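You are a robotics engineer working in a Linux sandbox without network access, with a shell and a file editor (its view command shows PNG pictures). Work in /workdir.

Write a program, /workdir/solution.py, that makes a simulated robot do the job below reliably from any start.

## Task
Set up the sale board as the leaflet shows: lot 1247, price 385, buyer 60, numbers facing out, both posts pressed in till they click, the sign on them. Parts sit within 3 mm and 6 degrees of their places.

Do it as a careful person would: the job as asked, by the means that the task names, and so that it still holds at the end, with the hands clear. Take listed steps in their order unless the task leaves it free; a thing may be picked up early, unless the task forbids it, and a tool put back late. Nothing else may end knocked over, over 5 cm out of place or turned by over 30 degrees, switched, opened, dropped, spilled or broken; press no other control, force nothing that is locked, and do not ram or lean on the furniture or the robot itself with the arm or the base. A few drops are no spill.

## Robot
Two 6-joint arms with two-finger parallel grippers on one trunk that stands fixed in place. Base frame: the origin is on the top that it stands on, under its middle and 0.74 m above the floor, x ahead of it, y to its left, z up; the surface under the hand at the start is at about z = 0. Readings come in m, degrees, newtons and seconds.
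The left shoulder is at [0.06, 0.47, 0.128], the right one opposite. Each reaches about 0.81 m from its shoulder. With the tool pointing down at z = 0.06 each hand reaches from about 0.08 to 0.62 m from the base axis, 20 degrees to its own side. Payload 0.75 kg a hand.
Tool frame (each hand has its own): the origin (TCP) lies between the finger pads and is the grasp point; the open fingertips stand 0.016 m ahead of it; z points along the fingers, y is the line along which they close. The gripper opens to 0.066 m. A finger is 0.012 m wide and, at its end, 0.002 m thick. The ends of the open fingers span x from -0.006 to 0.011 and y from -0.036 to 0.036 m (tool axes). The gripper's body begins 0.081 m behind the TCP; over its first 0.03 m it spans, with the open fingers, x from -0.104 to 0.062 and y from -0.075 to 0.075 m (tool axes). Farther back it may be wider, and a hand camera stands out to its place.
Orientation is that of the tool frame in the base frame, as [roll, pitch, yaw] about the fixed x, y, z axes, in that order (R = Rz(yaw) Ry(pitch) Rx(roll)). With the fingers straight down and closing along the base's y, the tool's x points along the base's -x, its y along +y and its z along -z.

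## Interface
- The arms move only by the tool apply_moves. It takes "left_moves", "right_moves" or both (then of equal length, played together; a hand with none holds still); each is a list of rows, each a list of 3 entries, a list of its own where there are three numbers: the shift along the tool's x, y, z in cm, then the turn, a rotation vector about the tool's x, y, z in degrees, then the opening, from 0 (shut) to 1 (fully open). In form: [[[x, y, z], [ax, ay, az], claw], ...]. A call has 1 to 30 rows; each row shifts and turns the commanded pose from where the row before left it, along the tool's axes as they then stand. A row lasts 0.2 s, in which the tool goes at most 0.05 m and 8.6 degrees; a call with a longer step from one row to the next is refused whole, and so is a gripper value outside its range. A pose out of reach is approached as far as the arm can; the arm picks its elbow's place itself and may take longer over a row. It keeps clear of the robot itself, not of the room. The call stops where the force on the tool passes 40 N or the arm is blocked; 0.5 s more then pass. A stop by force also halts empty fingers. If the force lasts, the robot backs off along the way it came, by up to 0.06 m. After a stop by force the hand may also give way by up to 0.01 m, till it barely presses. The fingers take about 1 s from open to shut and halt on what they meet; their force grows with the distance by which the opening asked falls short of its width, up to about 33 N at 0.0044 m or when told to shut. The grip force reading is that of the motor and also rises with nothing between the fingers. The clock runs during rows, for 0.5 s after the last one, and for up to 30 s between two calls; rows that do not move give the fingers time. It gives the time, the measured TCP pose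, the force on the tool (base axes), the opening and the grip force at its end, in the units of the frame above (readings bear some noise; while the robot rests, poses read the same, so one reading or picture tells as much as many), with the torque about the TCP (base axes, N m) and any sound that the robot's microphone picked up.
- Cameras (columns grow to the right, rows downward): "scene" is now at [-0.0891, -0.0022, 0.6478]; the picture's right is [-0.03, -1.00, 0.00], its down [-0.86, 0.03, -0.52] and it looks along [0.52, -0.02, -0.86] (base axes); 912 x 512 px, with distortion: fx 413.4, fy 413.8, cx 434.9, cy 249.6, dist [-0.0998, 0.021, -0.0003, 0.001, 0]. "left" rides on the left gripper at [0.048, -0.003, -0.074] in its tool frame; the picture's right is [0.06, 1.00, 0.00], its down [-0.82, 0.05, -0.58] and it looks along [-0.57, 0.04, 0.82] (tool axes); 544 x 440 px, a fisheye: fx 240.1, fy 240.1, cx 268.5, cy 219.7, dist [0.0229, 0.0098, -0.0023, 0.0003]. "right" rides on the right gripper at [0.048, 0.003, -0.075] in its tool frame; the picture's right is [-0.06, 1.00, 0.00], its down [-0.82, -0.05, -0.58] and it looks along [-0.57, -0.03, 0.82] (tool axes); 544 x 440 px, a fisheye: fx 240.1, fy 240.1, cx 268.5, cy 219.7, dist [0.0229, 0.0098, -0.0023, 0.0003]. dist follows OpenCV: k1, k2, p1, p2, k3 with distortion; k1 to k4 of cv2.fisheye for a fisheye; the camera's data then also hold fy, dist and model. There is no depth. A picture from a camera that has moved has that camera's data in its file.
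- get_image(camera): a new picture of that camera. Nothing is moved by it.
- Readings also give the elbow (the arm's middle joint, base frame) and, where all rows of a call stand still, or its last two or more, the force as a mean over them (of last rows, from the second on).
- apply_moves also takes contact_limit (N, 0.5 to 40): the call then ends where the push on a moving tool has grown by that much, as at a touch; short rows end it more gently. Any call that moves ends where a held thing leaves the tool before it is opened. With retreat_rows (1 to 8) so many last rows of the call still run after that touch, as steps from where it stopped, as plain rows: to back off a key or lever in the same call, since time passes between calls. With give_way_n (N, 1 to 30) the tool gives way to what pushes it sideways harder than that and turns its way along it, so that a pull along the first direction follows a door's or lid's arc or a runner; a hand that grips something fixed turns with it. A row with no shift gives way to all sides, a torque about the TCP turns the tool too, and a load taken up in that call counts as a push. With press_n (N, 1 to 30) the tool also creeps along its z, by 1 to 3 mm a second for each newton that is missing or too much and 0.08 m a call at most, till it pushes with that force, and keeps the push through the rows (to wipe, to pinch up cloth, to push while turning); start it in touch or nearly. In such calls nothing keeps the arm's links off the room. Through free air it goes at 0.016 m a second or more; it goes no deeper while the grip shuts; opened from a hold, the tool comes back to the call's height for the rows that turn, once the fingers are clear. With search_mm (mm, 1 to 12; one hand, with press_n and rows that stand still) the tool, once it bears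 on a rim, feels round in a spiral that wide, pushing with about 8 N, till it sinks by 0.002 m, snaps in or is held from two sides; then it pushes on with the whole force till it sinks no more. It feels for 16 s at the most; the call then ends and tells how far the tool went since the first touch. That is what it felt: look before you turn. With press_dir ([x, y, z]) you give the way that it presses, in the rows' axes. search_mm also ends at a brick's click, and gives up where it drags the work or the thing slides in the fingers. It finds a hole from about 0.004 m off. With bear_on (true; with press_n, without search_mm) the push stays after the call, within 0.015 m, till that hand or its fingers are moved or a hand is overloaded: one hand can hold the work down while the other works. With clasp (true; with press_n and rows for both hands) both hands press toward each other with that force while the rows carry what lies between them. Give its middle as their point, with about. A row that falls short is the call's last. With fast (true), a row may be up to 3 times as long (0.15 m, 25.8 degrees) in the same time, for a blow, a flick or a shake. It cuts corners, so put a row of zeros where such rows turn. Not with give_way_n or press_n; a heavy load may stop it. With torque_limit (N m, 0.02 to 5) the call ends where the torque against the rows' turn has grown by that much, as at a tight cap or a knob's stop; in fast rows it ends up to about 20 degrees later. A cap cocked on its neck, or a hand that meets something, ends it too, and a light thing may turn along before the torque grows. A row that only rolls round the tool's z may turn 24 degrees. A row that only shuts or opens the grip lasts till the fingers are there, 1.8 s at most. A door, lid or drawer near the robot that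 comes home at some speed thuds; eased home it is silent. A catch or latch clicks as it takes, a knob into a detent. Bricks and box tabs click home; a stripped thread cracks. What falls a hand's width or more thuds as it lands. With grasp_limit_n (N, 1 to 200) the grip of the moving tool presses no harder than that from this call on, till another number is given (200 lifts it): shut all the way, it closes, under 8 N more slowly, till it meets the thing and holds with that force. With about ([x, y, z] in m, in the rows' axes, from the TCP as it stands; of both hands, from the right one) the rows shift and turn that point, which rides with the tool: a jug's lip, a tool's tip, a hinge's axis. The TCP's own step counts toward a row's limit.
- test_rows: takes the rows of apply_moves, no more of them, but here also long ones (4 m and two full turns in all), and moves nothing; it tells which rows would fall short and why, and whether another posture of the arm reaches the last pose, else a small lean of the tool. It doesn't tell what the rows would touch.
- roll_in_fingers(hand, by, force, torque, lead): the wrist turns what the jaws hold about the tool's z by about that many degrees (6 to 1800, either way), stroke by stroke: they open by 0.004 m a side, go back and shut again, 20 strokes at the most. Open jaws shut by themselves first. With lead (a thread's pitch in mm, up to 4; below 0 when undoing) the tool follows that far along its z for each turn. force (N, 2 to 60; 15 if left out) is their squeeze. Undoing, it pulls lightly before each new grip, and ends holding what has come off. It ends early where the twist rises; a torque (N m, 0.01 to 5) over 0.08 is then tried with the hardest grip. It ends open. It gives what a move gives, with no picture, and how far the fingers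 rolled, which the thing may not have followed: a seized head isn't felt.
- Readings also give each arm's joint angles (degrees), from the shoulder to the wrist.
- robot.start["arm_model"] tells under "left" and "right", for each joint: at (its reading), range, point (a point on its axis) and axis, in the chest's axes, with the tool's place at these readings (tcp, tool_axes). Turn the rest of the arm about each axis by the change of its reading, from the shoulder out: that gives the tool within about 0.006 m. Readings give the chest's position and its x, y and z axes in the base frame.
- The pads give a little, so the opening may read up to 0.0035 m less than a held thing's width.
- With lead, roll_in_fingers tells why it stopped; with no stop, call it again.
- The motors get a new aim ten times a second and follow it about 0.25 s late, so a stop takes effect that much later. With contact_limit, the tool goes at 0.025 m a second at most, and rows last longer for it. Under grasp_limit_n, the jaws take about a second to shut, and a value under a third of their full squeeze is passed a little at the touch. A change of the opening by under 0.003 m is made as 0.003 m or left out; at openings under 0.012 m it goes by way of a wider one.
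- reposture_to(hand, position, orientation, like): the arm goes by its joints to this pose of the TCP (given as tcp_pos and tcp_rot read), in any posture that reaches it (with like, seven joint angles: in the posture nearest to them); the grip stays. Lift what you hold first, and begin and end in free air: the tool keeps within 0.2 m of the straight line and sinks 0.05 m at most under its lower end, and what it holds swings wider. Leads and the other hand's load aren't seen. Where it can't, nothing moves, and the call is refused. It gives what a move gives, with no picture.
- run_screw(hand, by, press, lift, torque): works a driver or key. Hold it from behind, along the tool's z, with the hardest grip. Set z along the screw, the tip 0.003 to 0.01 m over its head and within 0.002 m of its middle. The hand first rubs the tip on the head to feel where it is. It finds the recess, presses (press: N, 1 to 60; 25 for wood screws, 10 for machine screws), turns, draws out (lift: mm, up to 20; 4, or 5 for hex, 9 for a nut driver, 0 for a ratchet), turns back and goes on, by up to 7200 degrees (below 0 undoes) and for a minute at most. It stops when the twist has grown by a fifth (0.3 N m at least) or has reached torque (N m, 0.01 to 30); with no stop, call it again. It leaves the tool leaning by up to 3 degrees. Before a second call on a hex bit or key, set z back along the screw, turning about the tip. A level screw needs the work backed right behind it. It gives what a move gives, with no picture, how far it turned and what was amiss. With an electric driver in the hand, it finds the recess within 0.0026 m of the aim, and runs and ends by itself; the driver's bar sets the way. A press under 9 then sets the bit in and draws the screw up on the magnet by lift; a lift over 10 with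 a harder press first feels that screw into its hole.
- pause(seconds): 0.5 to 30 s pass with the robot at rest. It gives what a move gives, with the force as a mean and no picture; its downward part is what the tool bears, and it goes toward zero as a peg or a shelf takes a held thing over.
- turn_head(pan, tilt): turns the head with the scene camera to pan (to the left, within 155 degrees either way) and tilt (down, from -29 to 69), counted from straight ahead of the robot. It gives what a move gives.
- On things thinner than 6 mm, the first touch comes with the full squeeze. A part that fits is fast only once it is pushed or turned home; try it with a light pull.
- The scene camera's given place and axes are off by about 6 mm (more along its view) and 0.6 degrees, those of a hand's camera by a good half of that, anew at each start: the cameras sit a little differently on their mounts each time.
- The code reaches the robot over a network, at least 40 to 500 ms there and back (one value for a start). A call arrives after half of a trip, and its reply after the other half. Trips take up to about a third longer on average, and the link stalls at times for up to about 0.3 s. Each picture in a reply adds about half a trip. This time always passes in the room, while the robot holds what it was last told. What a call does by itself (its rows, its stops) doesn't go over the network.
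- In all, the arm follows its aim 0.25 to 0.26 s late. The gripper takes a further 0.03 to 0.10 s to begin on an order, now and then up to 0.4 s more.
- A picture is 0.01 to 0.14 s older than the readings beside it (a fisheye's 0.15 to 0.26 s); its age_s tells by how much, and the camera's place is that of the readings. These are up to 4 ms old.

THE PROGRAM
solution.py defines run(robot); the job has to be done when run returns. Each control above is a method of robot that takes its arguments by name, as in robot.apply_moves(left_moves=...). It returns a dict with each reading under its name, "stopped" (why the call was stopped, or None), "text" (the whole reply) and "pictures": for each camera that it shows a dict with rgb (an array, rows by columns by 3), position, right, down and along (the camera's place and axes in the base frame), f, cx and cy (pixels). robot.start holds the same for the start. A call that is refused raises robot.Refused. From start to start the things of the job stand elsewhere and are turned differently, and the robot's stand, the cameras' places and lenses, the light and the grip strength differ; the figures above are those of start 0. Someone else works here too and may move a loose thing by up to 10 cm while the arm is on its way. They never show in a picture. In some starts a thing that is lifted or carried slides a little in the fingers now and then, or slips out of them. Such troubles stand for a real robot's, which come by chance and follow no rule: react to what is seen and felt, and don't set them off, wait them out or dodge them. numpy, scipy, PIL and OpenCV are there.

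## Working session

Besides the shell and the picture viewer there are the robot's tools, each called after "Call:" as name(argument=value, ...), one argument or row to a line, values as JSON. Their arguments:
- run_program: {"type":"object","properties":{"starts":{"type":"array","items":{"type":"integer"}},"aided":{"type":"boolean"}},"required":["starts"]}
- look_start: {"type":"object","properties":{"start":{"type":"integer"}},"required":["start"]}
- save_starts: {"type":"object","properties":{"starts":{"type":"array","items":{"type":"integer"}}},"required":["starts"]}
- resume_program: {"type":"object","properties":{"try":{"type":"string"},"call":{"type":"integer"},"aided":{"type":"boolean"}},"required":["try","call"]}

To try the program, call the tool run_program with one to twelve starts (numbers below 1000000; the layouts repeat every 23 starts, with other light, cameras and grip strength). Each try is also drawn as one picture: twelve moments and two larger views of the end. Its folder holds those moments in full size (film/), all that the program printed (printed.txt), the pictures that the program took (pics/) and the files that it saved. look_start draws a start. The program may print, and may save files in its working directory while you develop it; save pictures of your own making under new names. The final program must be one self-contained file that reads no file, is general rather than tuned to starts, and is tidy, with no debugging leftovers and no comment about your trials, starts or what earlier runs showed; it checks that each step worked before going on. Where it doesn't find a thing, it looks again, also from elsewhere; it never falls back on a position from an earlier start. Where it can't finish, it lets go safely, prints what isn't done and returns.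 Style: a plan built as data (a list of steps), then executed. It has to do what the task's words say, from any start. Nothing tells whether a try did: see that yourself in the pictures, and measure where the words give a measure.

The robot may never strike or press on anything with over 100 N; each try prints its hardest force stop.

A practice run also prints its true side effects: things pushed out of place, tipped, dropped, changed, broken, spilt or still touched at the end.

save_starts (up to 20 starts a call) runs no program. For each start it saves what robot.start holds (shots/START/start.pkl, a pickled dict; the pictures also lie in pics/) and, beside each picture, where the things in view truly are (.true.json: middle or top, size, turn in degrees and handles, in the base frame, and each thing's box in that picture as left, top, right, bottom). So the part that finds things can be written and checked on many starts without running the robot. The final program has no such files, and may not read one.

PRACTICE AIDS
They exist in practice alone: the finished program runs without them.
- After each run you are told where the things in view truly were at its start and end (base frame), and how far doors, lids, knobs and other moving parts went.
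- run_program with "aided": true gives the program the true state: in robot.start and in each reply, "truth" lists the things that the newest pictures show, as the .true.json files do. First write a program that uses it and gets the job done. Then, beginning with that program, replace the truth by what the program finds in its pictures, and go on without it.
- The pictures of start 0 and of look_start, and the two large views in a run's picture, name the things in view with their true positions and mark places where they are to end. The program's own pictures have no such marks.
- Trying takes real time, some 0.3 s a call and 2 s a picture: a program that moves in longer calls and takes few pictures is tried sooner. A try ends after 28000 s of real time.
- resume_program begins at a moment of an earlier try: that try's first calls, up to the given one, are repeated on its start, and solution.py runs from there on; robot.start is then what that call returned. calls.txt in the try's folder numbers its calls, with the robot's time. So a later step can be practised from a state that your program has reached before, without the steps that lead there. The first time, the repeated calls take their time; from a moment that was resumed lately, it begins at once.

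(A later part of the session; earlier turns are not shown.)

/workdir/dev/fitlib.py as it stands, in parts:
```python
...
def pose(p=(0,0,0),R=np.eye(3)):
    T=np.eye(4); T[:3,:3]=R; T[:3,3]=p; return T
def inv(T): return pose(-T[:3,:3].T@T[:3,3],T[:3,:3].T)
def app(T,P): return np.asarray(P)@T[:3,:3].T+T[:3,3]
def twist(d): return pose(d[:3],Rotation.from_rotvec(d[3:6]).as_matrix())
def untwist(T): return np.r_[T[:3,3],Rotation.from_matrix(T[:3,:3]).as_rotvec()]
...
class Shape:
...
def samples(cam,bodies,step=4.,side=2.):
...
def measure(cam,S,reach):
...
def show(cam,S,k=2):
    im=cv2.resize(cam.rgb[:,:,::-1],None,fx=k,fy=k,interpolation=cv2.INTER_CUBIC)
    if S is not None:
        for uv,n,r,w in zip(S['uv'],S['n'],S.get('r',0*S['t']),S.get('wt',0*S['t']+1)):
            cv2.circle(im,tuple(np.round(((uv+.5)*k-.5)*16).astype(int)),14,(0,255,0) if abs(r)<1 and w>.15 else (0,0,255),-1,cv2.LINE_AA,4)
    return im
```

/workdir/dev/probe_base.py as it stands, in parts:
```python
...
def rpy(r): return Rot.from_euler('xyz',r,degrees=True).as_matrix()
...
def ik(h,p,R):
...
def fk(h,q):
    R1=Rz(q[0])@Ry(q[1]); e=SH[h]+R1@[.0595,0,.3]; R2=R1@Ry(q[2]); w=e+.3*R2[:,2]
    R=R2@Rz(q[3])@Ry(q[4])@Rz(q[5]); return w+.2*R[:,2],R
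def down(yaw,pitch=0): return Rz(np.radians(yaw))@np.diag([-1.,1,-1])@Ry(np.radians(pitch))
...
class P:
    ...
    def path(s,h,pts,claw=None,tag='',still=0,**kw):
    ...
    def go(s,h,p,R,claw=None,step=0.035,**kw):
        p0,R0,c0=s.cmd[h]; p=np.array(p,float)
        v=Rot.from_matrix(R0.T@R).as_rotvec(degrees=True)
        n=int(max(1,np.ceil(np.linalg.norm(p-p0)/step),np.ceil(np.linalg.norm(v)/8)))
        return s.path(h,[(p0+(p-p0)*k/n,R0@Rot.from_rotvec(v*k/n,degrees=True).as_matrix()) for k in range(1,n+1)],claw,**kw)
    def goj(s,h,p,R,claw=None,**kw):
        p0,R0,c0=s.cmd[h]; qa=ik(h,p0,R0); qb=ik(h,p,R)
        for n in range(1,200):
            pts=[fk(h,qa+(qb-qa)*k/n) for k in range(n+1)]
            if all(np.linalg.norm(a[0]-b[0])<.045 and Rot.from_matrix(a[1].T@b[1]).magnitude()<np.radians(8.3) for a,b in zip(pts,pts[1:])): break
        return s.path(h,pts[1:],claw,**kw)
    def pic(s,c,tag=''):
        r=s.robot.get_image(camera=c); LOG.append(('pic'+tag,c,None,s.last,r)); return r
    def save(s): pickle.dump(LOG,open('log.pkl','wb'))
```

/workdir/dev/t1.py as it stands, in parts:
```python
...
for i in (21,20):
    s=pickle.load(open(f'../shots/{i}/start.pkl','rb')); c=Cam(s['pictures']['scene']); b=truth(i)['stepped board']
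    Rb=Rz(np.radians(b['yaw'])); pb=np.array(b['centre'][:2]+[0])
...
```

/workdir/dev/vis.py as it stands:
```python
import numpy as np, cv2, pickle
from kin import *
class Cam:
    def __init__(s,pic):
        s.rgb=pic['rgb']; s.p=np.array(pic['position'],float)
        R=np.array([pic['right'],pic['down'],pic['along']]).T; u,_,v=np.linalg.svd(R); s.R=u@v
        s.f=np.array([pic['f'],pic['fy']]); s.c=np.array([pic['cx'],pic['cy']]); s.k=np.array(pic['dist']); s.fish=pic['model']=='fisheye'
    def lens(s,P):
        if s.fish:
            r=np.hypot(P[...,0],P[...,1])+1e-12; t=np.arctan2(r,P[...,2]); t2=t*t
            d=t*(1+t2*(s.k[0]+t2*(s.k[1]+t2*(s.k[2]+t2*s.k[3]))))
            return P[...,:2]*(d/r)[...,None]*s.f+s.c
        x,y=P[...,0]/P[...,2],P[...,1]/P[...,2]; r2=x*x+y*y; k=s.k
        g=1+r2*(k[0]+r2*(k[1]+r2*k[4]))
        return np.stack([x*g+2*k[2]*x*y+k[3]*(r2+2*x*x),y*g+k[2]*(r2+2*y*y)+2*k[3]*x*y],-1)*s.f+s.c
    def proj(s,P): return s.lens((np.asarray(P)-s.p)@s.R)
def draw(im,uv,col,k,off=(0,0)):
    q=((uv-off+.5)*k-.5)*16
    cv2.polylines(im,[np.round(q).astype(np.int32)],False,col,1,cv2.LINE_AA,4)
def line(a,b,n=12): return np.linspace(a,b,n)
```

Call:
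run_program(
  starts=[1],
)

```text
start 1: the program ran to its end; ended at 168 s after 144 calls; force stops 0; side effects: none; picture: runs/006_start1/film.png
truly, at the start (base frame, m): stepped board middle [0.321, -0.013, 0.066], turned -90.0 degrees; figure three block middle [0.253, 0.274, 0.028], turned -29.0 degrees; figure one block middle [0.152, 0.142, 0.028], turned -42.0 degrees; figure zero block middle [0.277, 0.356, 0.028], turned 20.0 degrees; figure seven block middle [0.1, 0.001, 0.028], turned -78.0 degrees; figure five block middle [0.12, 0.28, 0.028], turned -156.0 degrees; figure four block middle [0.144, -0.303, 0.028], turned -159.0 degrees; figure six block middle [0.261, -0.457, 0.028], turned 153.0 degrees; figure eight block middle [0.154, -0.055, 0.028], turned -24.0 degrees; figure two block middle [0.284, -0.255, 0.028], turned 22.0 degrees; red sign middle [0.549, 0.183, 0.025], turned 106.0 degrees; brass post middle [0.394, -0.236, 0.052], turned -108.0 degrees; brass post middle [0.376, -0.289, 0.052], turned -108.0 degrees; post holder middle [0.385, -0.262, 0.012], turned -108.0 degrees; figure nine block middle [0.305, 0.273, 0.028], turned -87.0 degrees; leaflet middle [0.579, -0.371, 0.133], turned -102.0 degrees
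truly, at the end (base frame, m): stepped board middle [0.321, -0.013, 0.066], turned -90.0 degrees; figure three block middle [0.253, 0.274, 0.028], turned -29.0 degrees; figure one block middle [0.152, 0.142, 0.028], turned -42.0 degrees; figure zero block middle [0.277, 0.356, 0.028], turned 20.0 degrees; figure seven block middle [0.1, 0.001, 0.028], turned -78.0 degrees; figure five block middle [0.12, 0.28, 0.028], turned -156.0 degrees; figure four block middle [0.144, -0.303, 0.028], turned -159.0 degrees; figure six block middle [0.261, -0.457, 0.028], turned 153.0 degrees; figure eight block middle [0.154, -0.055, 0.028], turned -24.0 degrees; figure two block middle [0.284, -0.255, 0.028], turned 22.0 degrees; red sign middle [0.549, 0.183, 0.025], turned 106.0 degrees; brass post middle [0.394, -0.236, 0.052], turned -108.0 degrees; brass post middle [0.376, -0.289, 0.052], turned -108.0 degrees; figure nine block middle [0.305, 0.273, 0.028], turned -87.0 degrees; post holder middle [0.385, -0.262, 0.012], turned -108.0 degrees; leaflet middle [0.579, -0.371, 0.133], turned -102.0 degrees
2] w 0.066 0.0 None 
claw right t 117.5 cmd [ 0.25 -0.2   0.3 ] err mm [ 1.7  2.5 -6.5] rot [-0.9  0.7  0.2] F [5.5, 7.1, 5.7] w 0.053 0.0 None 
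claw left t 119.7 cmd [0.25 0.45 0.3 ] err mm [-2.4  2.9 -2.3] rot [-1.1  0.1  0.1] F [3.2, 0.4, 2.5] w 0.053 0.0 None 
claw right t 121.7 cmd [ 0.25 -0.2   0.3 ] err mm [ 1.5  2.2 -6.6] rot [-0.8  0.8  0.1] F [3.2, 3.9, 1.5] w 0.0401 0.1 None 
claw left t 123.8 cmd [0.25 0.45 0.3 ] err mm [-2.5  2.9 -2.4] rot [-1.1  0.1  0.1] F [0.1, 0.6, -2.5] w 0.0401 0.0 None 
claw right t 125.7 cmd [ 0.25 -0.2   0.3 ] err mm [ 1.7  1.8 -6.5] rot [-0.9  0.6  0.1] F [1.6, 3.6, -0.1] w 0.0259 0.1 None 
claw left t 127.7 cmd [0.25 0.45 0.3 ] err mm [-2.4  2.9 -2.3] rot [-1.1  0.1  0.1] F [3.3, 0.6, 3.3] w 0.0259 0.1 None 
claw right t 129.7 cmd [ 0.25 -0.2   0.3 ] err mm [ 1.5  1.6 -6.4] rot [-0.8  0.8  0.1] F [2.3, 4.1, 1.1] w 0.018 0.0 None 
claw left t 131.6 cmd [0.25 0.45 0.3 ] err mm [-2.5  2.9 -2.4] rot [-1.  -0.   0.1] F [0.2, -0.3, -1.1] w 0.018 0.0 None 
claw right t 133.6 cmd [ 0.25 -0.2   0.3 ] err mm [ 1.8  1.7 -6.3] rot [-0.8  0.7  0.1] F [4.8, 6.2, 6.2] w 0.0101 0.0 None 
claw left t 135.6 cmd [0.25 0.45 0.3 ] err mm [-2.5  2.9 -2.2] rot [-1.  -0.   0.1] F [-0.5, 0.9, -1.4] w 0.0101 0.1 None 
claw right t 137.6 cmd [ 0.25 -0.2   0.3 ] err mm [ 1.   0.4 -6.4] rot [-1.   0.8  0.1] F [2.0, 2.6, 1.0] w 0.0 19.9 None 
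claw left t 139.6 cmd [0.25 0.45 0.3 ] err mm [-2.4  2.8 -2. ] rot [-1.   0.1  0.1] F [-0.6, 0.5, -1.8] w 0.0 19.7 None 
 left t 141.7 cmd [0.25 0.45 0.3 ] err mm [-2.4  2.8 -2. ] rot [-1.   0.1  0.1] F [0.2, 0.5, -1.7] w 0.066 0.0 None 
show right t 144.1 cmd [ 0.3  -0.06  0.25] err mm [-1.4 -0.4 -6.6] rot [-0.9  0.5  0.3] F [-7.8, -14.4, -8.2] w 0.0259 0.0 None 
show right t 145.5 cmd [ 0.3  -0.06  0.25] err mm [-1.1  0.2 -6.1] rot [-0.8  0.4  0.1] F [-7.5, -14.4, -8.5] w 0.0259 0.1 None 
look left t 150.3 cmd [0.3  0.14 0.27] err mm [0.2 3.  6.7] rot [-0.5 -0.5  0.1] F [1.5, 0.0, 4.6] w 0.066 0.0 None 
show right t 153.6 cmd [ 0.3  -0.06  0.25] err mm [-1.1  0.2 -6. ] rot [-0.9  0.5 -0.2] F [-3.9, -6.8, -2.3] w 0.0259 0.0 None 
show right t 156.9 cmd [ 0.3  -0.06  0.25] err mm [-0.1  0.1 -6.9] rot [-0.9  0.5 -0.3] F [-8.4, -13.9, -7.7] w 0.0259 0.0 None 
show right t 160.1 cmd [ 0.3  -0.06  0.25] err mm [ 0.4  0.7 -7.4] rot [-0.9  0.5 -0.2] F [1.2, 4.4, 2.6] w 0.0259 0.0 None 
show right t 167.6 cmd [ 0.3  -0.06  0.25] err mm [  0.4   2.1 -10.2] rot [-0.9  0.7  0.1] F [0.7, 0.6, -1.4] w 0.0259 0.0 None
```

```bash
cd /workdir; grep '##' runs/006_start1/printed.txt | cut -c4-120; grep -v '^j \|##' runs/006_start1/printed.txt | sed -n 3,8p
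```

```text
0 [-0.03 -0.52  0.9   0.08  0.21  0.17] [-2.3 -3.7 -0.5] [-6.0, -10.2, -4.7]
pause [-0.08 -0.33  0.68  0.09  0.09  0.12] [-1.3 -2.7 -0.9] [-5.5, -10.4, -3.4]
pause [-0.05 -0.28  0.59 -0.05  0.1   0.14] [-0.9 -2.6 -0.9] [-5.5, -8.4, -2.9]
pause [-0.04 -0.21  0.47 -0.05  0.16  0.15] [-0.8 -2.3 -0.8] [-4.0, -7.6, -2.5]
repost [-0.03  0.19  0.53  0.06 -0.    0.17] [-0.8 -1.3 -4.3] [-2.5, -3.3, 0.2]
pause [-0.07  0.21  0.58  0.2  -0.06  0.13] [-0.9 -1.2 -4.7] [-2.1, -5.0, 0.2]
j0 0.4 [-0.14  0.3   0.44  0.12  0.06  0.16] [-0.07 -1.47 -4.7 ] [0.2, 1.2, 2.8]
j0 0.4 [-0.09  0.29  0.58  0.12 -0.07  0.11] [-0.43 -1.31 -5.3 ] [-4.3, -7.1, -2.3]
j0 0.4 [-0.14  0.39  0.5   0.18 -0.01  0.06] [-0.18 -1.24 -5.7 ] [-4.9, -7.3, -2.2]
j0 0.4 [-0.15  0.44  0.49  0.09  0.14  0.14] [-0.02 -1.85 -6.1 ] [-5.1, -9.3, -4.2]
j0 0.4 [-0.33  0.44  0.56  0.17  0.02  0.07] [ 1.06 -2.24 -6.4 ] [0.2, 0.4, 2.3]
j0 -0.4 [ 0.02  0.49  0.45  0.16  0.07 -0.18] [-1.22 -0.65 -6.3 ] [1.4, 2.9, 2.9]
j0 -0.4 [-0.1   0.48  0.57  0.24 -0.1  -0.19] [-0.58 -0.84 -6.8 ] [0.1, 1.1, 2.8]
j0 -0.4 [ 0.01  0.51  0.5   0.22  0.08 -0.29] [-1.43 -0.71 -6.7 ] [-5.4, -9.3, -4.7]
j0 -0.4 [ 0.08  0.55  0.44  0.12 -0.19 -0.22] [-0.97  0.43 -6.7 ] [0.3, 0.3, 0.3]
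j0 -0.4 [-0.13  0.58  0.4   0.1  -0.04 -0.23] [ 0.3 -0.8 -6.7] [1.1, 1.5, 3.2]
j0 -0.4 [ 0.03  0.54  0.48  0.15  0.14 -0.17] [-1.42 -0.81 -6.8 ] [-4.9, -7.6, -4.0]
j0 -0.4 [ 0.17  0.56  0.44  0.02 -0.01 -0.14] [-1.62  0.09 -6.8 ] [2.3, 4.4, 3.8]
j0 0.4 [-0.24  0.51  0.54  0.1  -0.12 -0.04] [ 0.88 -1.51 -6.9 ] [3.9, 4.0, 3.0]
j0 0.4 [-0.17  0.56  0.51  0.15  0.09 -0.07] [-0.  -1.6 -7.1] [-5.1, -8.6, -5.0]
pause [-0.17  0.61  0.4   0.15  0.15 -0.07] [ 0.1 -1.4 -6.9] [-3.8, -7.5, -2.8]
j1 0.4 [-0.14  0.19  0.45  0.09  0.03 -0.04] [-0.06 -1.62 -3.9 ] [-2.4, -3.7, 2.2]
j1 0.4 [-0.12  0.35  0.44  0.04 -0.09  0.07] [ 0.3  -1.12 -5.1 ] [-2.7, -3.5, -0.9]
j1 0.4 [-0.08  0.14  0.5   0.11 -0.26  0.11] [-0.14 -0.7  -3.69] [-1.1, -3.4, 2.0]
j1 0.4 [-0.1   0.71  0.25  0.04  0.23  0.07] [ 0.04 -1.16 -6.89] [-7.4, -12.7, -5.0]
j1 0.4 [-0.1   0.33  0.23  0.05  0.08  0.07] [ 0.13 -1.   -3.77] [-2.2, -3.4, 1.3]
j1 -0.4 [-0.13  0.89  0.26  0.02  0.18  0.04] [ 0.44 -1.06 -8.39] [1.4, 0.8, 1.1]
j1 -0.4 [-0.08  1.32  0.19 -0.02 -0.01  0.09] [  0.96   0.2  -11.59] [5.3, 9.1, 2.9]
j1 -0.4 [-0.07  1.66  0.27 -0.02 -0.03  0.1 ] [  1.     0.38 -14.7 ] [1.2, 2.0, -3.0]
j1 -0.4 [-0.07  1.69  0.29 -0.05 -0.03  0.1 ] [  1.14   0.38 -15.  ] [8.8, 13.4, 3.2]
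j1 -0.4 [-0.12  2.06  0.2   0.01  0.16  0.06] [  1.3   0.4 -17.5] [5.4, 8.4, -1.3]
j1 -0.4 [-0.09  2.04  0.3  -0.02  0.13  0.09] [  1.17   0.34 -17.8 ] [3.7, 6.3, -1.7]
j1 -0.4 [-0.08  1.79  0.25  0.06  0.12  0.02] [  0.85   0.59 -15.59] [6.9, 10.2, 0.8]
j1 0.4 [-0.08  1.39  0.21  0.06  0.16  0.02] [  0.57   0.14 -12.2 ] [5.2, 9.2, 3.4]
j1 0.4 [-0.08  0.93  0.31 -0.07 -0.03  0.02] [ 0.8 -0.3 -9. ] [5.2, 7.3, 4.9]
pause [-0.08  0.88  0.42 -0.07 -0.1   0.01] [ 0.7 -0.5 -9.2] [4.8, 6.9, 3.1]
j2 0.4 [-0.06  0.98  0.08 -0.02 -0.04  0.03] [ 1.    0.53 -8.21] [5.1, 7.8, 5.1]
j2 0.4 [-0.1   0.93  0.01  0.02 -0.1  -0.01] [ 1.3   0.78 -7.43] [5.1, 6.6, 4.2]
j2 0.4 [-0.05  0.94 -0.04 -0.02 -0.04  0.03] [ 1.12  0.84 -7.26] [4.3, 6.9, 3.9]
j2 0.4 [-0.05  0.89  0.01  0.01 -0.08  0.12] [ 0.94  0.81 -7.1 ] [3.3, 4.9, 3.0]
j2 0.4 [-0.09  0.86  0.29  0.02 -0.23  0.07] [ 0.87  0.2  -8.25] [3.2, 5.6, 1.9]
j2 -0.4 [-0.08  0.94  0.51 -0.01  0.15  0.08] [ -0.16  -1.49 -10.  ] [-0.3, 0.1, -0.2]
j2 -0.4 [-0.09  0.85  0.92  0.02 -0.06  0.07] [ -0.58  -2.16 -11.46] [-5.3, -6.9, -5.8]
j2 -0.4 [-0.06  0.88  0.75 -0.01  0.13  0.12] [ -0.7   -2.02 -10.83] [-0.4, -0.8, -1.2]
j2 -0.4 [-0.05  0.87  0.75 -0.04  0.17  0.03] [ -0.7   -2.17 -10.81] [-3.9, -6.2, -2.7]
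j2 -0.4 [-0.05  0.78  1.17  0.21 -0.08  0.04] [ -1.8  -2.2 -12.3] [-2.1, -3.5, -2.8]
j2 -0.4 [-0.08  0.85  0.84 -0.01 -0.01  0.02] [ -0.39  -1.82 -11.2 ] [-4.4, -8.1, -6.2]
j2 -0.4 [-0.04  0.87  0.85 -0.03  0.    0.06] [ -0.57  -1.73 -11.4 ] [-5.0, -7.4, -5.5]
j2 0.4 [-0.05  0.86  0.38 -0.   -0.2   0.05] [ 0.61  0.18 -8.9 ] [0.8, 3.2, 0.6]
j2 0.4 [-0.06  0.85  0.19  0.04 -0.18  0.04] [ 0.8  0.7 -7.8] [2.1, 2.2, 0.5]
pause [-0.04  0.9   0.15  0.03 -0.05  0.05] [ 0.6  0.5 -8. ] [1.0, 2.8, 0.8]
j3 0.4 [-0.02  0.86  0.21 -0.29 -0.14  0.08] [ 1.39  0.07 -8.  ] [3.7, 5.8, 3.5]
j3 0.4 [ 0.02  0.88  0.17 -0.22  0.15  0.14] [ 0.48 -0.36 -7.92] [-4.4, -6.1, -3.2]
j3 0.4 [0.01 0.93 0.1  0.02 0.18 0.15] [-0.03  0.21 -7.94] [-0.2, 0.7, 0.3]
j3 0.4 [-0.02  0.88  0.17 -0.31  0.09  0.11] [ 1.15 -0.52 -7.98] [1.6, 1.7, 1.7]
j3 0.4 [-0.    0.87  0.2  -0.    0.15  0.16] [-0.06 -0.15 -8.02] [2.7, 3.9, 3.0]
j3 -0.4 [ 0.    0.86  0.26  0.27 -0.05  0.16] [-0.65  0.78 -8.18] [3.6, 7.2, 4.2]
j3 -0.4 [-0.    0.79  0.35  0.25 -0.13  0.14] [-0.63  0.61 -8.14] [-0.6, -2.2, -2.0]
j3 -0.4 [-0.04  0.88  0.21  0.21  0.02  0.09] [-0.22  0.44 -8.12] [-0.9, -1.3, -0.8]
j3 -0.4 [ 0.01  0.83  0.3   0.19 -0.07  0.12] [-0.51  0.57 -8.2 ] [-0.8, -1.7, -2.0]
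j3 -0.4 [0.   0.89 0.22 0.15 0.05 0.1 ] [-0.4  0.4 -8.2] [1.2, 2.1, 0.6]
j3 -0.4 [-0.03  0.86  0.26  0.19  0.07  0.05] [-0.39  0.13 -8.2 ] [-4.6, -7.1, -3.3]
j3 -0.4 [0.01 0.83 0.31 0.1  0.07 0.18] [-0.48 -0.04 -8.22] [-4.0, -6.1, -3.3]
j3 0.4 [ 0.01  0.83  0.29 -0.3   0.09  0.18] [ 0.71 -0.77 -8.1 ] [-2.3, -3.7, -2.1]
j3 0.4 [-0.    0.87  0.22  0.07  0.13  0.1 ] [-0.3  0.  -8.1] [-0.7, -1.5, -0.1]
pause [0.01 0.89 0.19 0.07 0.14 0.1 ] [-0.3  0.1 -8.1] [-1.3, -1.8, -1.4]
j4 0.4 [0.01 0.88 0.16 0.04 0.07 0.11] [-0.07  0.39 -7.8 ] [-3.9, -6.0, -2.5]
j4 0.4 [ 0.03  0.88  0.16  0.03 -0.2   0.12] [ 0.36  1.18 -7.82] [1.9, 1.3, 0.3]
j4 0.4 [ 0.01  0.88  0.22  0.09 -0.58  0.1 ] [ 0.9   2.17 -8.14] [4.4, 6.9, 3.9]
j4 0.4 [0.04 0.93 0.17 0.04 0.08 0.21] [-0.27  0.46 -8.18] [-2.6, -4.2, -2.6]
j4 0.4 [-0.02  0.88  0.22  0.09 -0.11  0.14] [ 0.26  0.64 -8.12] [-0.5, -1.1, -0.3]
j4 -0.4 [-0.02  0.86  0.26 -0.05  0.26  0.13] [-0.07 -0.84 -8.08] [0.5, 1.5, 1.7]
j4 -0.4 [ 0.02  0.83  0.31 -0.07  0.14  0.19] [-0.2  -0.53 -8.14] [1.8, 4.2, 2.2]
j4 -0.4 [ 0.02  0.89  0.26 -0.08  0.03  0.2 ] [ 0.16 -0.02 -8.42] [3.4, 6.1, 3.3]
j4 -0.4 [ 0.01  0.92  0.21 -0.08  0.45  0.19] [-0.47 -1.11 -8.4 ] [-5.9, -9.4, -4.4]
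j4 -0.4 [ 0.    0.92  0.16 -0.04  0.47  0.09] [-0.5 -1.  -8.2] [-1.3, -1.3, 0.6]
j4 -0.4 [-0.    0.93  0.17 -0.07  0.5   0.09] [-0.43 -1.19 -8.3 ] [-1.5, -2.4, -0.3]
j4 -0.4 [-0.01  0.87  0.26 -0.02  0.45  0.09] [-0.66 -1.28 -8.32] [0.0, -1.7, -1.0]
j4 0.4 [-0.    0.87  0.27 -0.   -0.1   0.1 ] [ 0.27  0.41 -8.4 ] [3.6, 6.8, 3.8]
j4 0.4 [ 0.01  0.88  0.26 -0.03 -0.22  0.11] [ 0.5  0.8 -8.4] [-0.5, -1.6, -0.3]
pause [ 0.01  0.86  0.3  -0.03 -0.25  0.1 ] [ 0.5  0.7 -8.5] [-0.5, -1.0, -0.7]
j5 0.4 [ 0.01  0.86  0.3  -0.03 -0.25 -0.3 ] [ 0.5  0.7 -8.5] [-0.4, -0.1, -0.6]
j5 0.4 [-0.    0.93  0.18  0.03 -0.11 -0.41] [ 0.4  0.8 -8.4] [2.2, 4.0, 2.9]
j5 0.4 [-0.02  0.86  0.31  0.11 -0.23 -0.62] [ 0.2  0.8 -8.5] [1.9, 4.1, 1.5]
j5 0.4 [-0.01  0.93  0.19  0.09  0.24 -0.12] [-0.4 -0.2 -8.4] [-1.3, -2.0, -0.3]
j5 0.4 [ 0.02  0.94  0.18  0.04  0.17 -0.08] [-0.3  0.1 -8.4] [-0.5, -1.2, -1.3]
j5 -0.4 [ 0.02  0.91  0.29 -0.03  0.    0.11] [-0.   0.1 -8.8] [4.5, 8.2, 4.0]
j5 -0.4 [ 0.02  0.88  0.4   0.1  -0.06  0.12] [-0.5  0.2 -9.1] [-1.0, 0.1, -0.4]
j5 -0.4 [ 0.02  0.86  0.43 -0.04 -0.08  0.32] [-0.1 -0.1 -9.1] [5.2, 8.1, 4.2]
j5 -0.4 [0.03 0.91 0.36 0.01 0.   0.32] [-0.3  0.  -9.2] [0.1, 0.3, -1.2]
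j5 -0.4 [ 0.03  0.86  0.44  0.08 -0.09  0.32] [-0.5  0.1 -9.2] [0.4, 1.7, -1.0]
j5 -0.4 [ 0.01  0.89  0.4  -0.   -0.01  0.5 ] [-0.2 -0.2 -9.2] [2.5, 4.9, 2.3]
j5 -0.4 [0.03 0.88 0.39 0.04 0.08 0.22] [-0.6 -0.3 -9.1] [-4.9, -8.4, -4.3]
j5 0.4 [ 0.03  0.9   0.34  0.04  0.11 -0.17] [-0.6 -0.2 -9. ] [-4.4, -7.2, -3.6]
j5 0.4 [ 0.03  0.85  0.45 -0.09  0.05 -0.18] [-0.3 -0.6 -9.1] [0.1, -0.6, -0.6]
pause [ 0.03  0.79  0.54 -0.07 -0.12 -0.08] [-0.2 -0.4 -9.1] [3.2, 4.9, 2.9]
t: 11.2
left_tcp_pos: [0.2487, 0.4526, 0.2978]
left_tcp_rot: [-179.0, -0.5, 180.0]
left_wrist_force: [3.6, -1.1, 3.2]
left_moment: [0.11, 0.18, 0.02]
left_gripper_width: 0.066
```

```bash
cd /workdir
python3 - <<'E'
import pickle,numpy as np,cv2
L=pickle.load(open('runs/006_start1/log.pkl','rb'))
g=lambda l:(255*(l[4]['pictures'][l[1]]['rgb'][:,:,::-1]/255.)**.6).astype(np.uint8)
A=[g(l)[::-1,::-1] for l in L if l[0]=='picshow' and l[1]=='left']
B=[g(l) for l in L if l[0]=='picclaw' and l[1]=='right']
ims=A+[B[0],B[4],B[6]]
ims=[cv2.resize(i[:,40:-40],None,fx=1,fy=1,interpolation=cv2.INTER_CUBIC) for i in ims]
cv2.imwrite('dev/v.png',np.vstack([np.hstack(ims[i:i+4]) for i in (0,4)]))
E
```

```text
(no output)
```

View /workdir/dev/v.png

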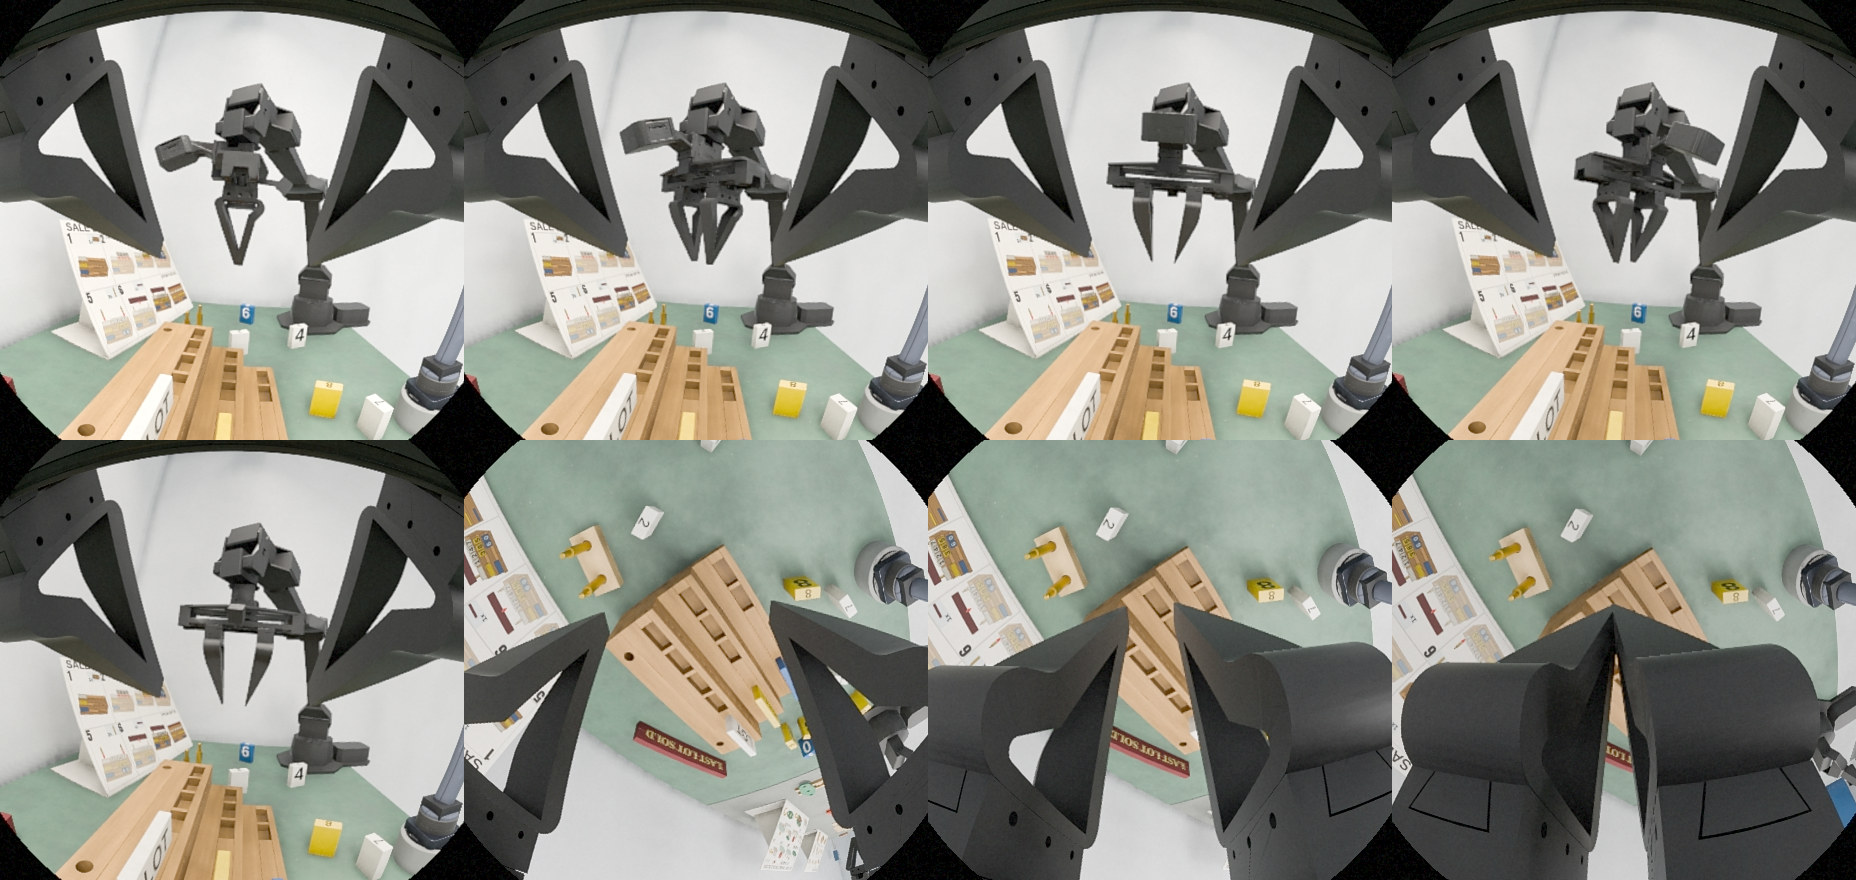

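```bash
cd /workdir/dev; cat > t6.py <<'E'
from fitlib import *
L=pickle.load(open('../runs/006_start1/log.pkl','rb'))
off={'right':np.radians([0.65,0.03,-0.02,-1.13,-1.02,2.01]),'left':np.radians([-0.27,0.32,0.11,2.47,0.95,-2.13])}
mnt={'right':np.r_[.00273,.00268,.00624,np.radians([.23,.07,.08])],'left':np.r_[-.00009,-.0006,-.00464,np.radians([.07,.15,.02])]}
def tool(h,r): return pose(*fk(h,ik(h,r[h+'_tcp_pos'],rpy(r[h+'_tcp_rot']))+off[h]))
def camof(l):
    h=l[1]; c=Cam(l[4]['pictures'][h]); r=l[3]; M=inv(pose(r[h+'_tcp_pos'],rpy(r[h+'_tcp_rot'])))@pose(c.p,c.R)
    T=tool(h,r)@M@twist(mnt[h]); c.p,c.R=T[:3,3],T[:3,:3]; return c,M@twist(mnt[h])
A=[l for l in L if l[0]=='picshow' and l[1]=='left']; out=[]
for l,ax,o in((A[0],0,.015),(A[2],1,0),(A[4],1,0)):
    c,_=camof(l); T=tool('right',l[3]); k=3000
    u,z=np.meshgrid(np.arange(-.11,.1,1/k),np.arange(-.26,.03,1/k)); P=np.zeros(u.shape+(3,)); P[...,ax]=u; P[...,1-ax]=o; P[...,2]=z
    uv=c.proj(app(T,P)).astype(np.float32); im=cv2.remap((255*(c.rgb[:,:,::-1]/255.)**.6).astype(np.uint8),uv[...,0],uv[...,1],cv2.INTER_CUBIC)
    g=im.copy()
    for x in np.arange(-.1,.1,.02): cv2.line(g,(int((x+.11)*k),0),(int((x+.11)*k),2000),(0,0,255),1); cv2.putText(im,'%d'%round(x*1000),(int((x+.11)*k),12),0,.45,(0,0,255))
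    for x in np.arange(-.24,.03,.02): cv2.line(g,(0,int((x+.26)*k)),(2000,int((x+.26)*k)),(0,0,255),1); cv2.putText(im,'%d'%round(x*1000),(0,int((x+.26)*k)),0,.45,(0,0,255))
    out.append(cv2.addWeighted(im,.7,g,.3,0)); print(app(inv(T),c.p))
cv2.imwrite('v.png',np.hstack(out))
E
python3 t6.py
```

```text
[ 0.01321792  0.29383894 -0.02324265]
[-0.29402368  0.01641221 -0.024131  ]
[ 0.29207846 -0.01504796 -0.0262582 ]
```

View /workdir/dev/v.png

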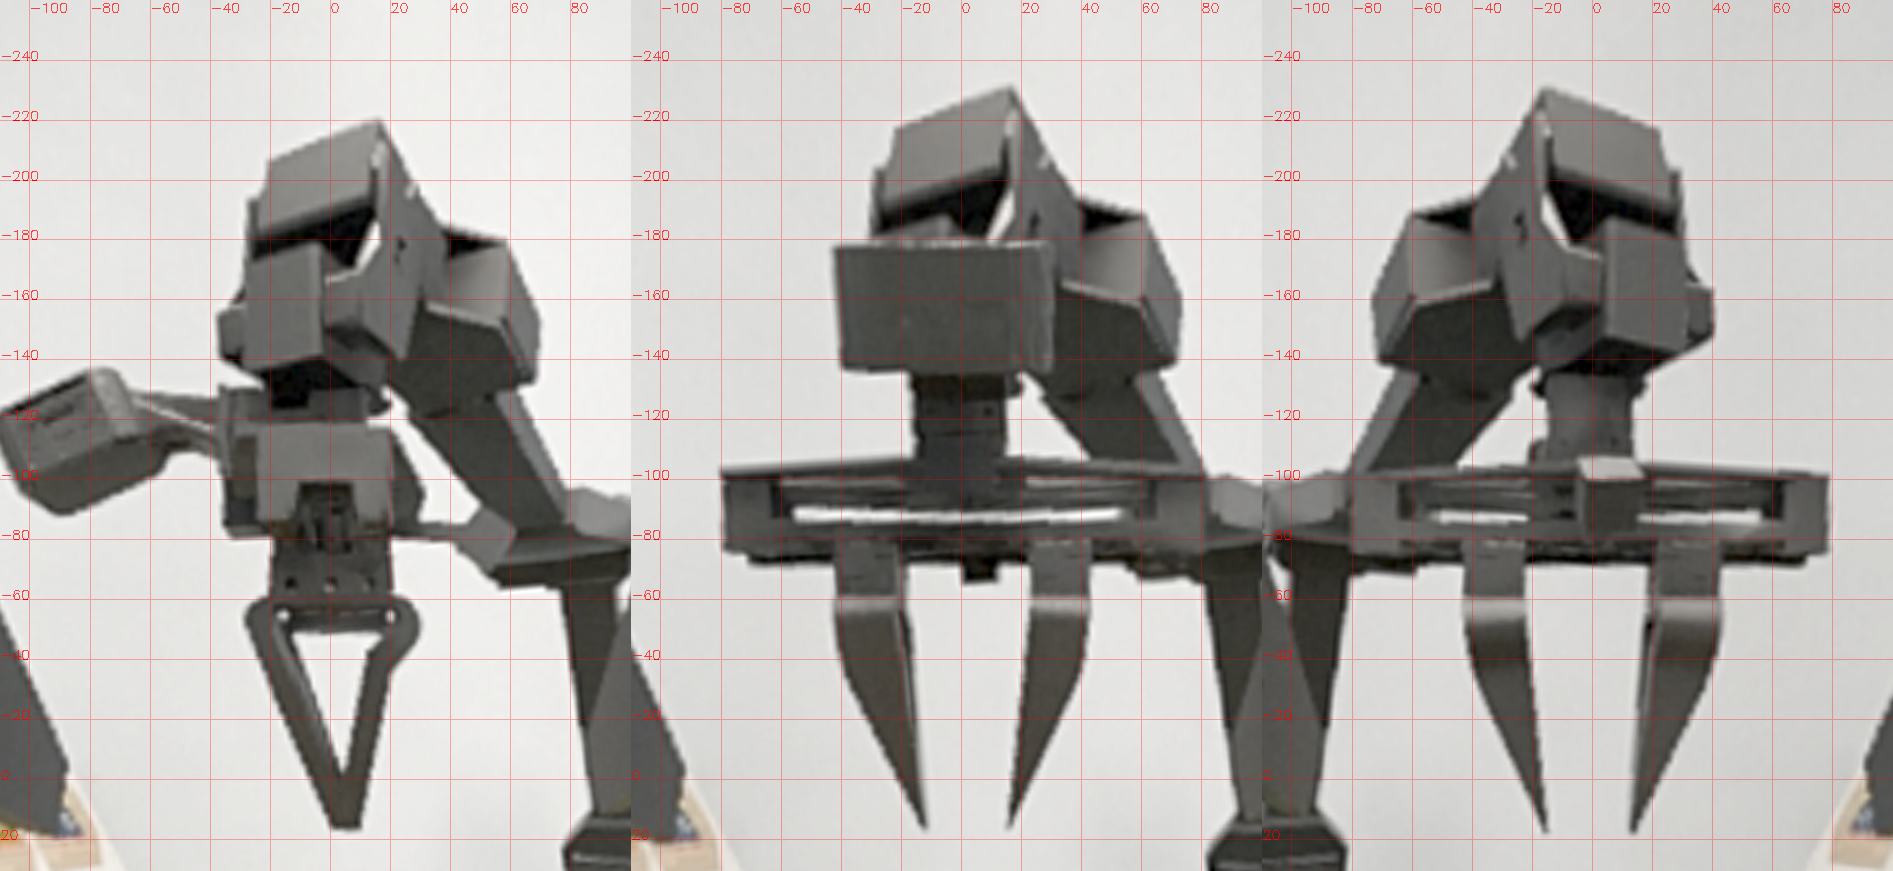

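```bash
cd /workdir/dev
cat > t7.py <<'E'
from fitlib import *
from scipy.optimize import least_squares
np.set_printoptions(precision=2,suppress=True,linewidth=200)
data=[]
def add(key,h,pic,r):
    c=Cam(pic); M=inv(pose(r[h+'_tcp_pos'],rpy(r[h+'_tcp_rot'])))@pose(c.p,c.R); data.append([key,h,c,M,r[h+'_gripper_width']/2])
for i in range(23):
    s=pickle.load(open(f'../shots/{i}/start.pkl','rb'))
    for h in('left','right'): add((i,h),h,s['pictures'][h],s)
for l in pickle.load(open('../runs/006_start1/log.pkl','rb')):
    if l[0]=='picclaw' and l[3][l[1]+'_gripper_width']>.015: add((1,l[1]),l[1],l[4]['pictures'][l[1]],l[3])
for h in('left','right'):
    A=np.array([untwist(d[3]) for d in data if d[1]==h]); print(h,A.mean(0)*1000,A.std(0)*1000)
keys=sorted({d[0] for d in data})
# per finger: tip(x0,x1,yin,yout), upper(x0,x1,yin,yout)
g0=np.array([[0,10,0,2.5,-16,18,3,20],[-6,5,0,2.5,-18,16,3,20.]])*1e-3
def verts(g,a): return [np.array([[x,s*(a+y),z] for q,z in((f[:4],.016),(f[4:],-.02)) for x in q[:2] for y in q[2:]]) for s,f in zip((1,-1),g)]
g=g0.copy(); mt={k:np.zeros(6) for k in keys}
for it,reach in enumerate((14,12,8,5,3,2,2)):
    obs=[]
    for key,h,c,M,a in data:
        T=M@twist(mt[key]); c.p,c.R=T[:3,3],T[:3,:3]
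        sh=Shape([(v,'robot') for v in verts(g,a)]); S=samples(c,[(sh,np.eye(4))],step=3)
        m=S['X'][:,2]>-.015; S={k:v[m] for k,v in S.items()}; S['w']=np.sign(S['w'].sum(1))[:,None]*np.ones(3)/3**.5
        q,wt=measure(c,S,reach); obs.append((sh.I[S['e']],sh.J[S['e']],S['t'][:,None],q,S['n'],wt,S))
    def res1(d,o,g,m):
        key,h,c,M,a=d; V=np.vstack(verts(g,a)); I,J,t,q,n,wt,_=o
        return ((c.lens(app(inv(M@twist(m)),V[I]*(1-t)+V[J]*t))-q)*n).sum(1)
    for inner in range(4):
        N=16+6*len(keys); H=np.zeros((N,N)); b=np.zeros(N); rr=[]
        sg=np.r_[np.tile([1,1,.2,.7,4,4,3,3],2)*1e-3*(1 if it>0 else .01),np.tile([.003,.003,.005,.005,.005,.005],len(keys))]
        x=np.r_[(g-g0).ravel(),np.concatenate([mt[k] for k in keys])]; H+=np.diag(9/sg**2); b+=9*x/sg**2
        for d,o in zip(data,obs):
            m=mt[d[0]]; r=res1(d,o,g,m); k=16+6*keys.index(d[0]); idx=np.r_[:16,k:k+6]
            J=np.stack([(res1(d,o,g+1e-5*e.reshape(2,8),m)-r)/1e-5 for e in np.eye(16)]+[(res1(d,o,g,m+1e-5*e)-r)/1e-5 for e in np.eye(6)],1)
            W=o[5]/(1+(r/max(.6,reach*.5))**2)**2; H[np.ix_(idx,idx)]+=(J.T*W)@J; b[idx]+=(J.T*W)@r; rr.append(np.mean(np.abs(r)<1))
        dx=-np.linalg.solve(H,b); g=g+dx[:16].reshape(2,8)
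        for n,k in enumerate(keys): mt[k]=mt[k]+dx[16+6*n:22+6*n]
    print(reach,np.sort(rr)[:8],np.mean(rr))
print(g*1000); A=np.array([mt[k] for k in keys])*1000; print(A.mean(0),A.std(0))
for k in keys:
    if k[0] in(1,2): print(k,mt[k]*1000)
cv2.imwrite('v.png',np.hstack([show(data[k][2],obs[k][-1],3)[450:900,400:1250] for k in(5,49)]))
E
python3 t7.py
```

```text
left [  48.02   -2.79  -74.92 -489.89 -460.85 1459.59] [0.34 0.28 0.23 0.81 1.21 1.17]
right [  47.74    2.91  -74.91 -468.97 -497.42 1574.46] [0.49 0.4  0.59 1.19 1.05 1.27]
14 [0.08 0.13 0.15 0.15 0.16 0.16 0.18 0.18] 0.30425142734044247
12 [0.32 0.32 0.39 0.51 0.52 0.56 0.62 0.63] 0.7942838063087528
8 [0.27 0.45 0.64 0.66 0.75 0.75 0.79 0.87] 0.9032573709972116
5 [0.39 0.57 0.72 0.74 0.88 0.88 0.88 0.89] 0.9196512598728106
3 [0.34 0.59 0.73 0.76 0.87 0.87 0.88 0.88] 0.9156475002070811
2 [0.32 0.48 0.7  0.71 0.75 0.88 0.89 0.9 ] 0.9145242935806329
2 [0.3  0.61 0.7  0.73 0.78 0.9  0.9  0.91] 0.9264816214521682
[[ -1.62   8.16  -0.     1.73 -13.81  15.18   3.17  18.  ]
 [ -2.06   7.96   0.02   2.18 -15.21  14.84   3.73  18.64]]
[ 0.3   0.71  0.72 -0.19  0.1  -0.2 ] [2.26 2.   4.49 0.5  0.9  2.03]
(1, 'left') [-0.22 -1.1  -3.56 -0.26  0.85  0.45]
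(1, 'right') [ 1.89  1.23  7.2   0.47 -2.49  4.74]
(2, 'left') [-1.85  0.14 -0.15  0.16 -0.12 -2.9 ]
(2, 'right') [-1.61 -2.45 -4.43  0.82 -0.59  1.19]
```

View /workdir/dev/v.png

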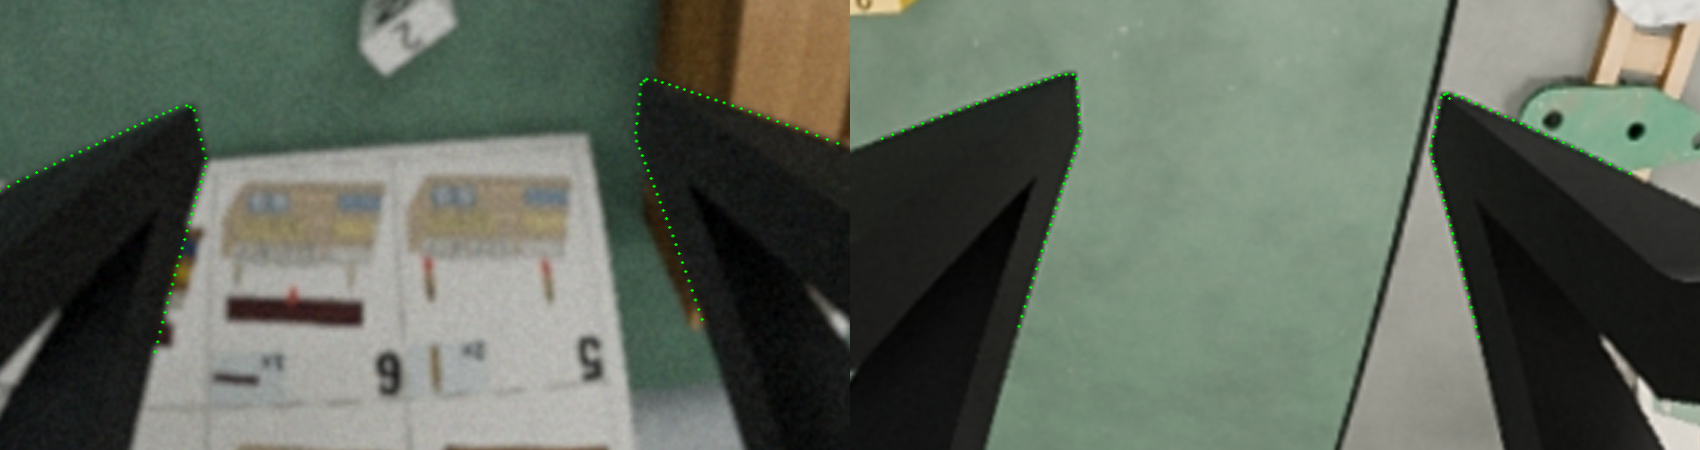

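```bash
cd /workdir
fc-list | head; find / -iname "*.ttf" -o -iname "*.otf" 2>/dev/null | head
cat dev/probe_base.py > solution.py; cat >> solution.py <<'E'
OFF={'right':np.radians([0.65,0.03,-0.02,-1.13,-1.02,2.01]),'left':np.radians([-0.27,0.32,0.11,2.47,0.95,-2.13])}
def run(robot):
    s=P(robot)
    def T(h,p,R): return fk(h,ik(h,np.array(p),R)-OFF[h]-np.radians([0,.4,.4,0,0,0]))
    def sync(h,p,R):
        robot.reposture_to(hand=h,position=list(p),orientation=list(Rot.from_matrix(R).as_euler('xyz',degrees=True))); s.cmd[h][:2]=[np.array(p),R]
    for h,p in (('left',[.25,.45,.3]),('right',[.25,-.45,.3])):
        s.goj(h,np.array(p),down(0)); sync(h,p,down(0))
    def fetch(h,x,y,yaw,z,op,tag):
        R=down(yaw); c=np.array([x,y,0])-R@[.003,0,0]
        s.goj(h,*T(h,c+[0,0,.2],R),claw=op); s.go(h,*T(h,c+[0,0,z+.05],R),still=2); s.pic(h,tag+'hover')
        s.go(h,*T(h,c+[0,0,z],R),step=.012,still=2); s.pic(h,tag+'down')
        r=s.path(h,[],claw=0,still=1,tag='shut'); s.pic(h,tag+'shut')
        s.go(h,*T(h,c+[0,0,.2],R),step=.02,still=2,tag='lift'); s.pic(h,tag+'lift')
        return c,R
    def back(h,c,R,z,op):
        s.goj(h,*T(h,c+[0,0,.2],R)); s.go(h,*T(h,c+[0,0,z+.02],R),still=1); r=s.go(h,*T(h,c+[0,0,z-.001],R),step=.005,still=1,tag='put')
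        s.path(h,[],claw=op,still=1,tag='open'); s.go(h,*T(h,c+[0,0,.2],R),step=.02)
    def view(h,tag,yaws,z=.3):
        o='left' if h=='right' else 'right'; sg=1 if o=='left' else -1
        for k,yaw in enumerate(yaws):
            s.goj(h,*T(h,[.3,-.06*sg,z],down(yaw)),still=2)
            if k==0: s.goj(o,*T(o,[.3,.05*sg,.245],down(-90*sg,-75)),still=2,claw=1)
            s.pic(o,tag); s.pic(h,tag+'own')
        s.goj(o,np.array([.25,.45*sg,.3]),down(0))
    c,R=fetch('right',.284,-.255,22,.05,.6,'block'); view('right','block',(0,45,90)); back('right',c,R,.05,.5)
    c,R=fetch('right',.376,-.289,-18,.075,.6,'post'); view('right','post',(0,90),.32); back('right',c,R,.075,.5)
    s.goj('right',np.array([.25,-.45,.3]),down(0))
    R=down(-74,0); c=np.array([.549,.183,0])
    s.save()
    s.goj('left',*T('left',c+[-.01,.035,.12],R),claw=.6,still=2); s.pic('left','signhover')
    s.go('left',*T('left',c+[-.01,.035,.043],R),step=.012,still=2); s.path('left',[],claw=0,still=1,tag='shut'); s.pic('left','signshut')
    s.go('left',*T('left',c+[-.01,.035,.12],R),step=.02,still=2); s.pic('left','signlift')
    s.go('left',*T('left',[.45,.3,.25],R),step=.02,still=2); s.pic('left','signlift'); s.pic('scene','sign')
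    s.goj('left',*T('left',[.3,.12,.34],down(-90)),still=2); s.pic('left','signlift')
    s.goj('right',*T('right',[.3,-.14,.24],down(90,-75)),still=2,claw=1); s.pic('right','sign'); s.pic('scene','sign')
    s.goj('right',*T('right',[.3,-.09,.245],down(90,-85)),still=2,claw=1); s.pic('right','sign')
    s.save()
E
```

```text
(no output)
```

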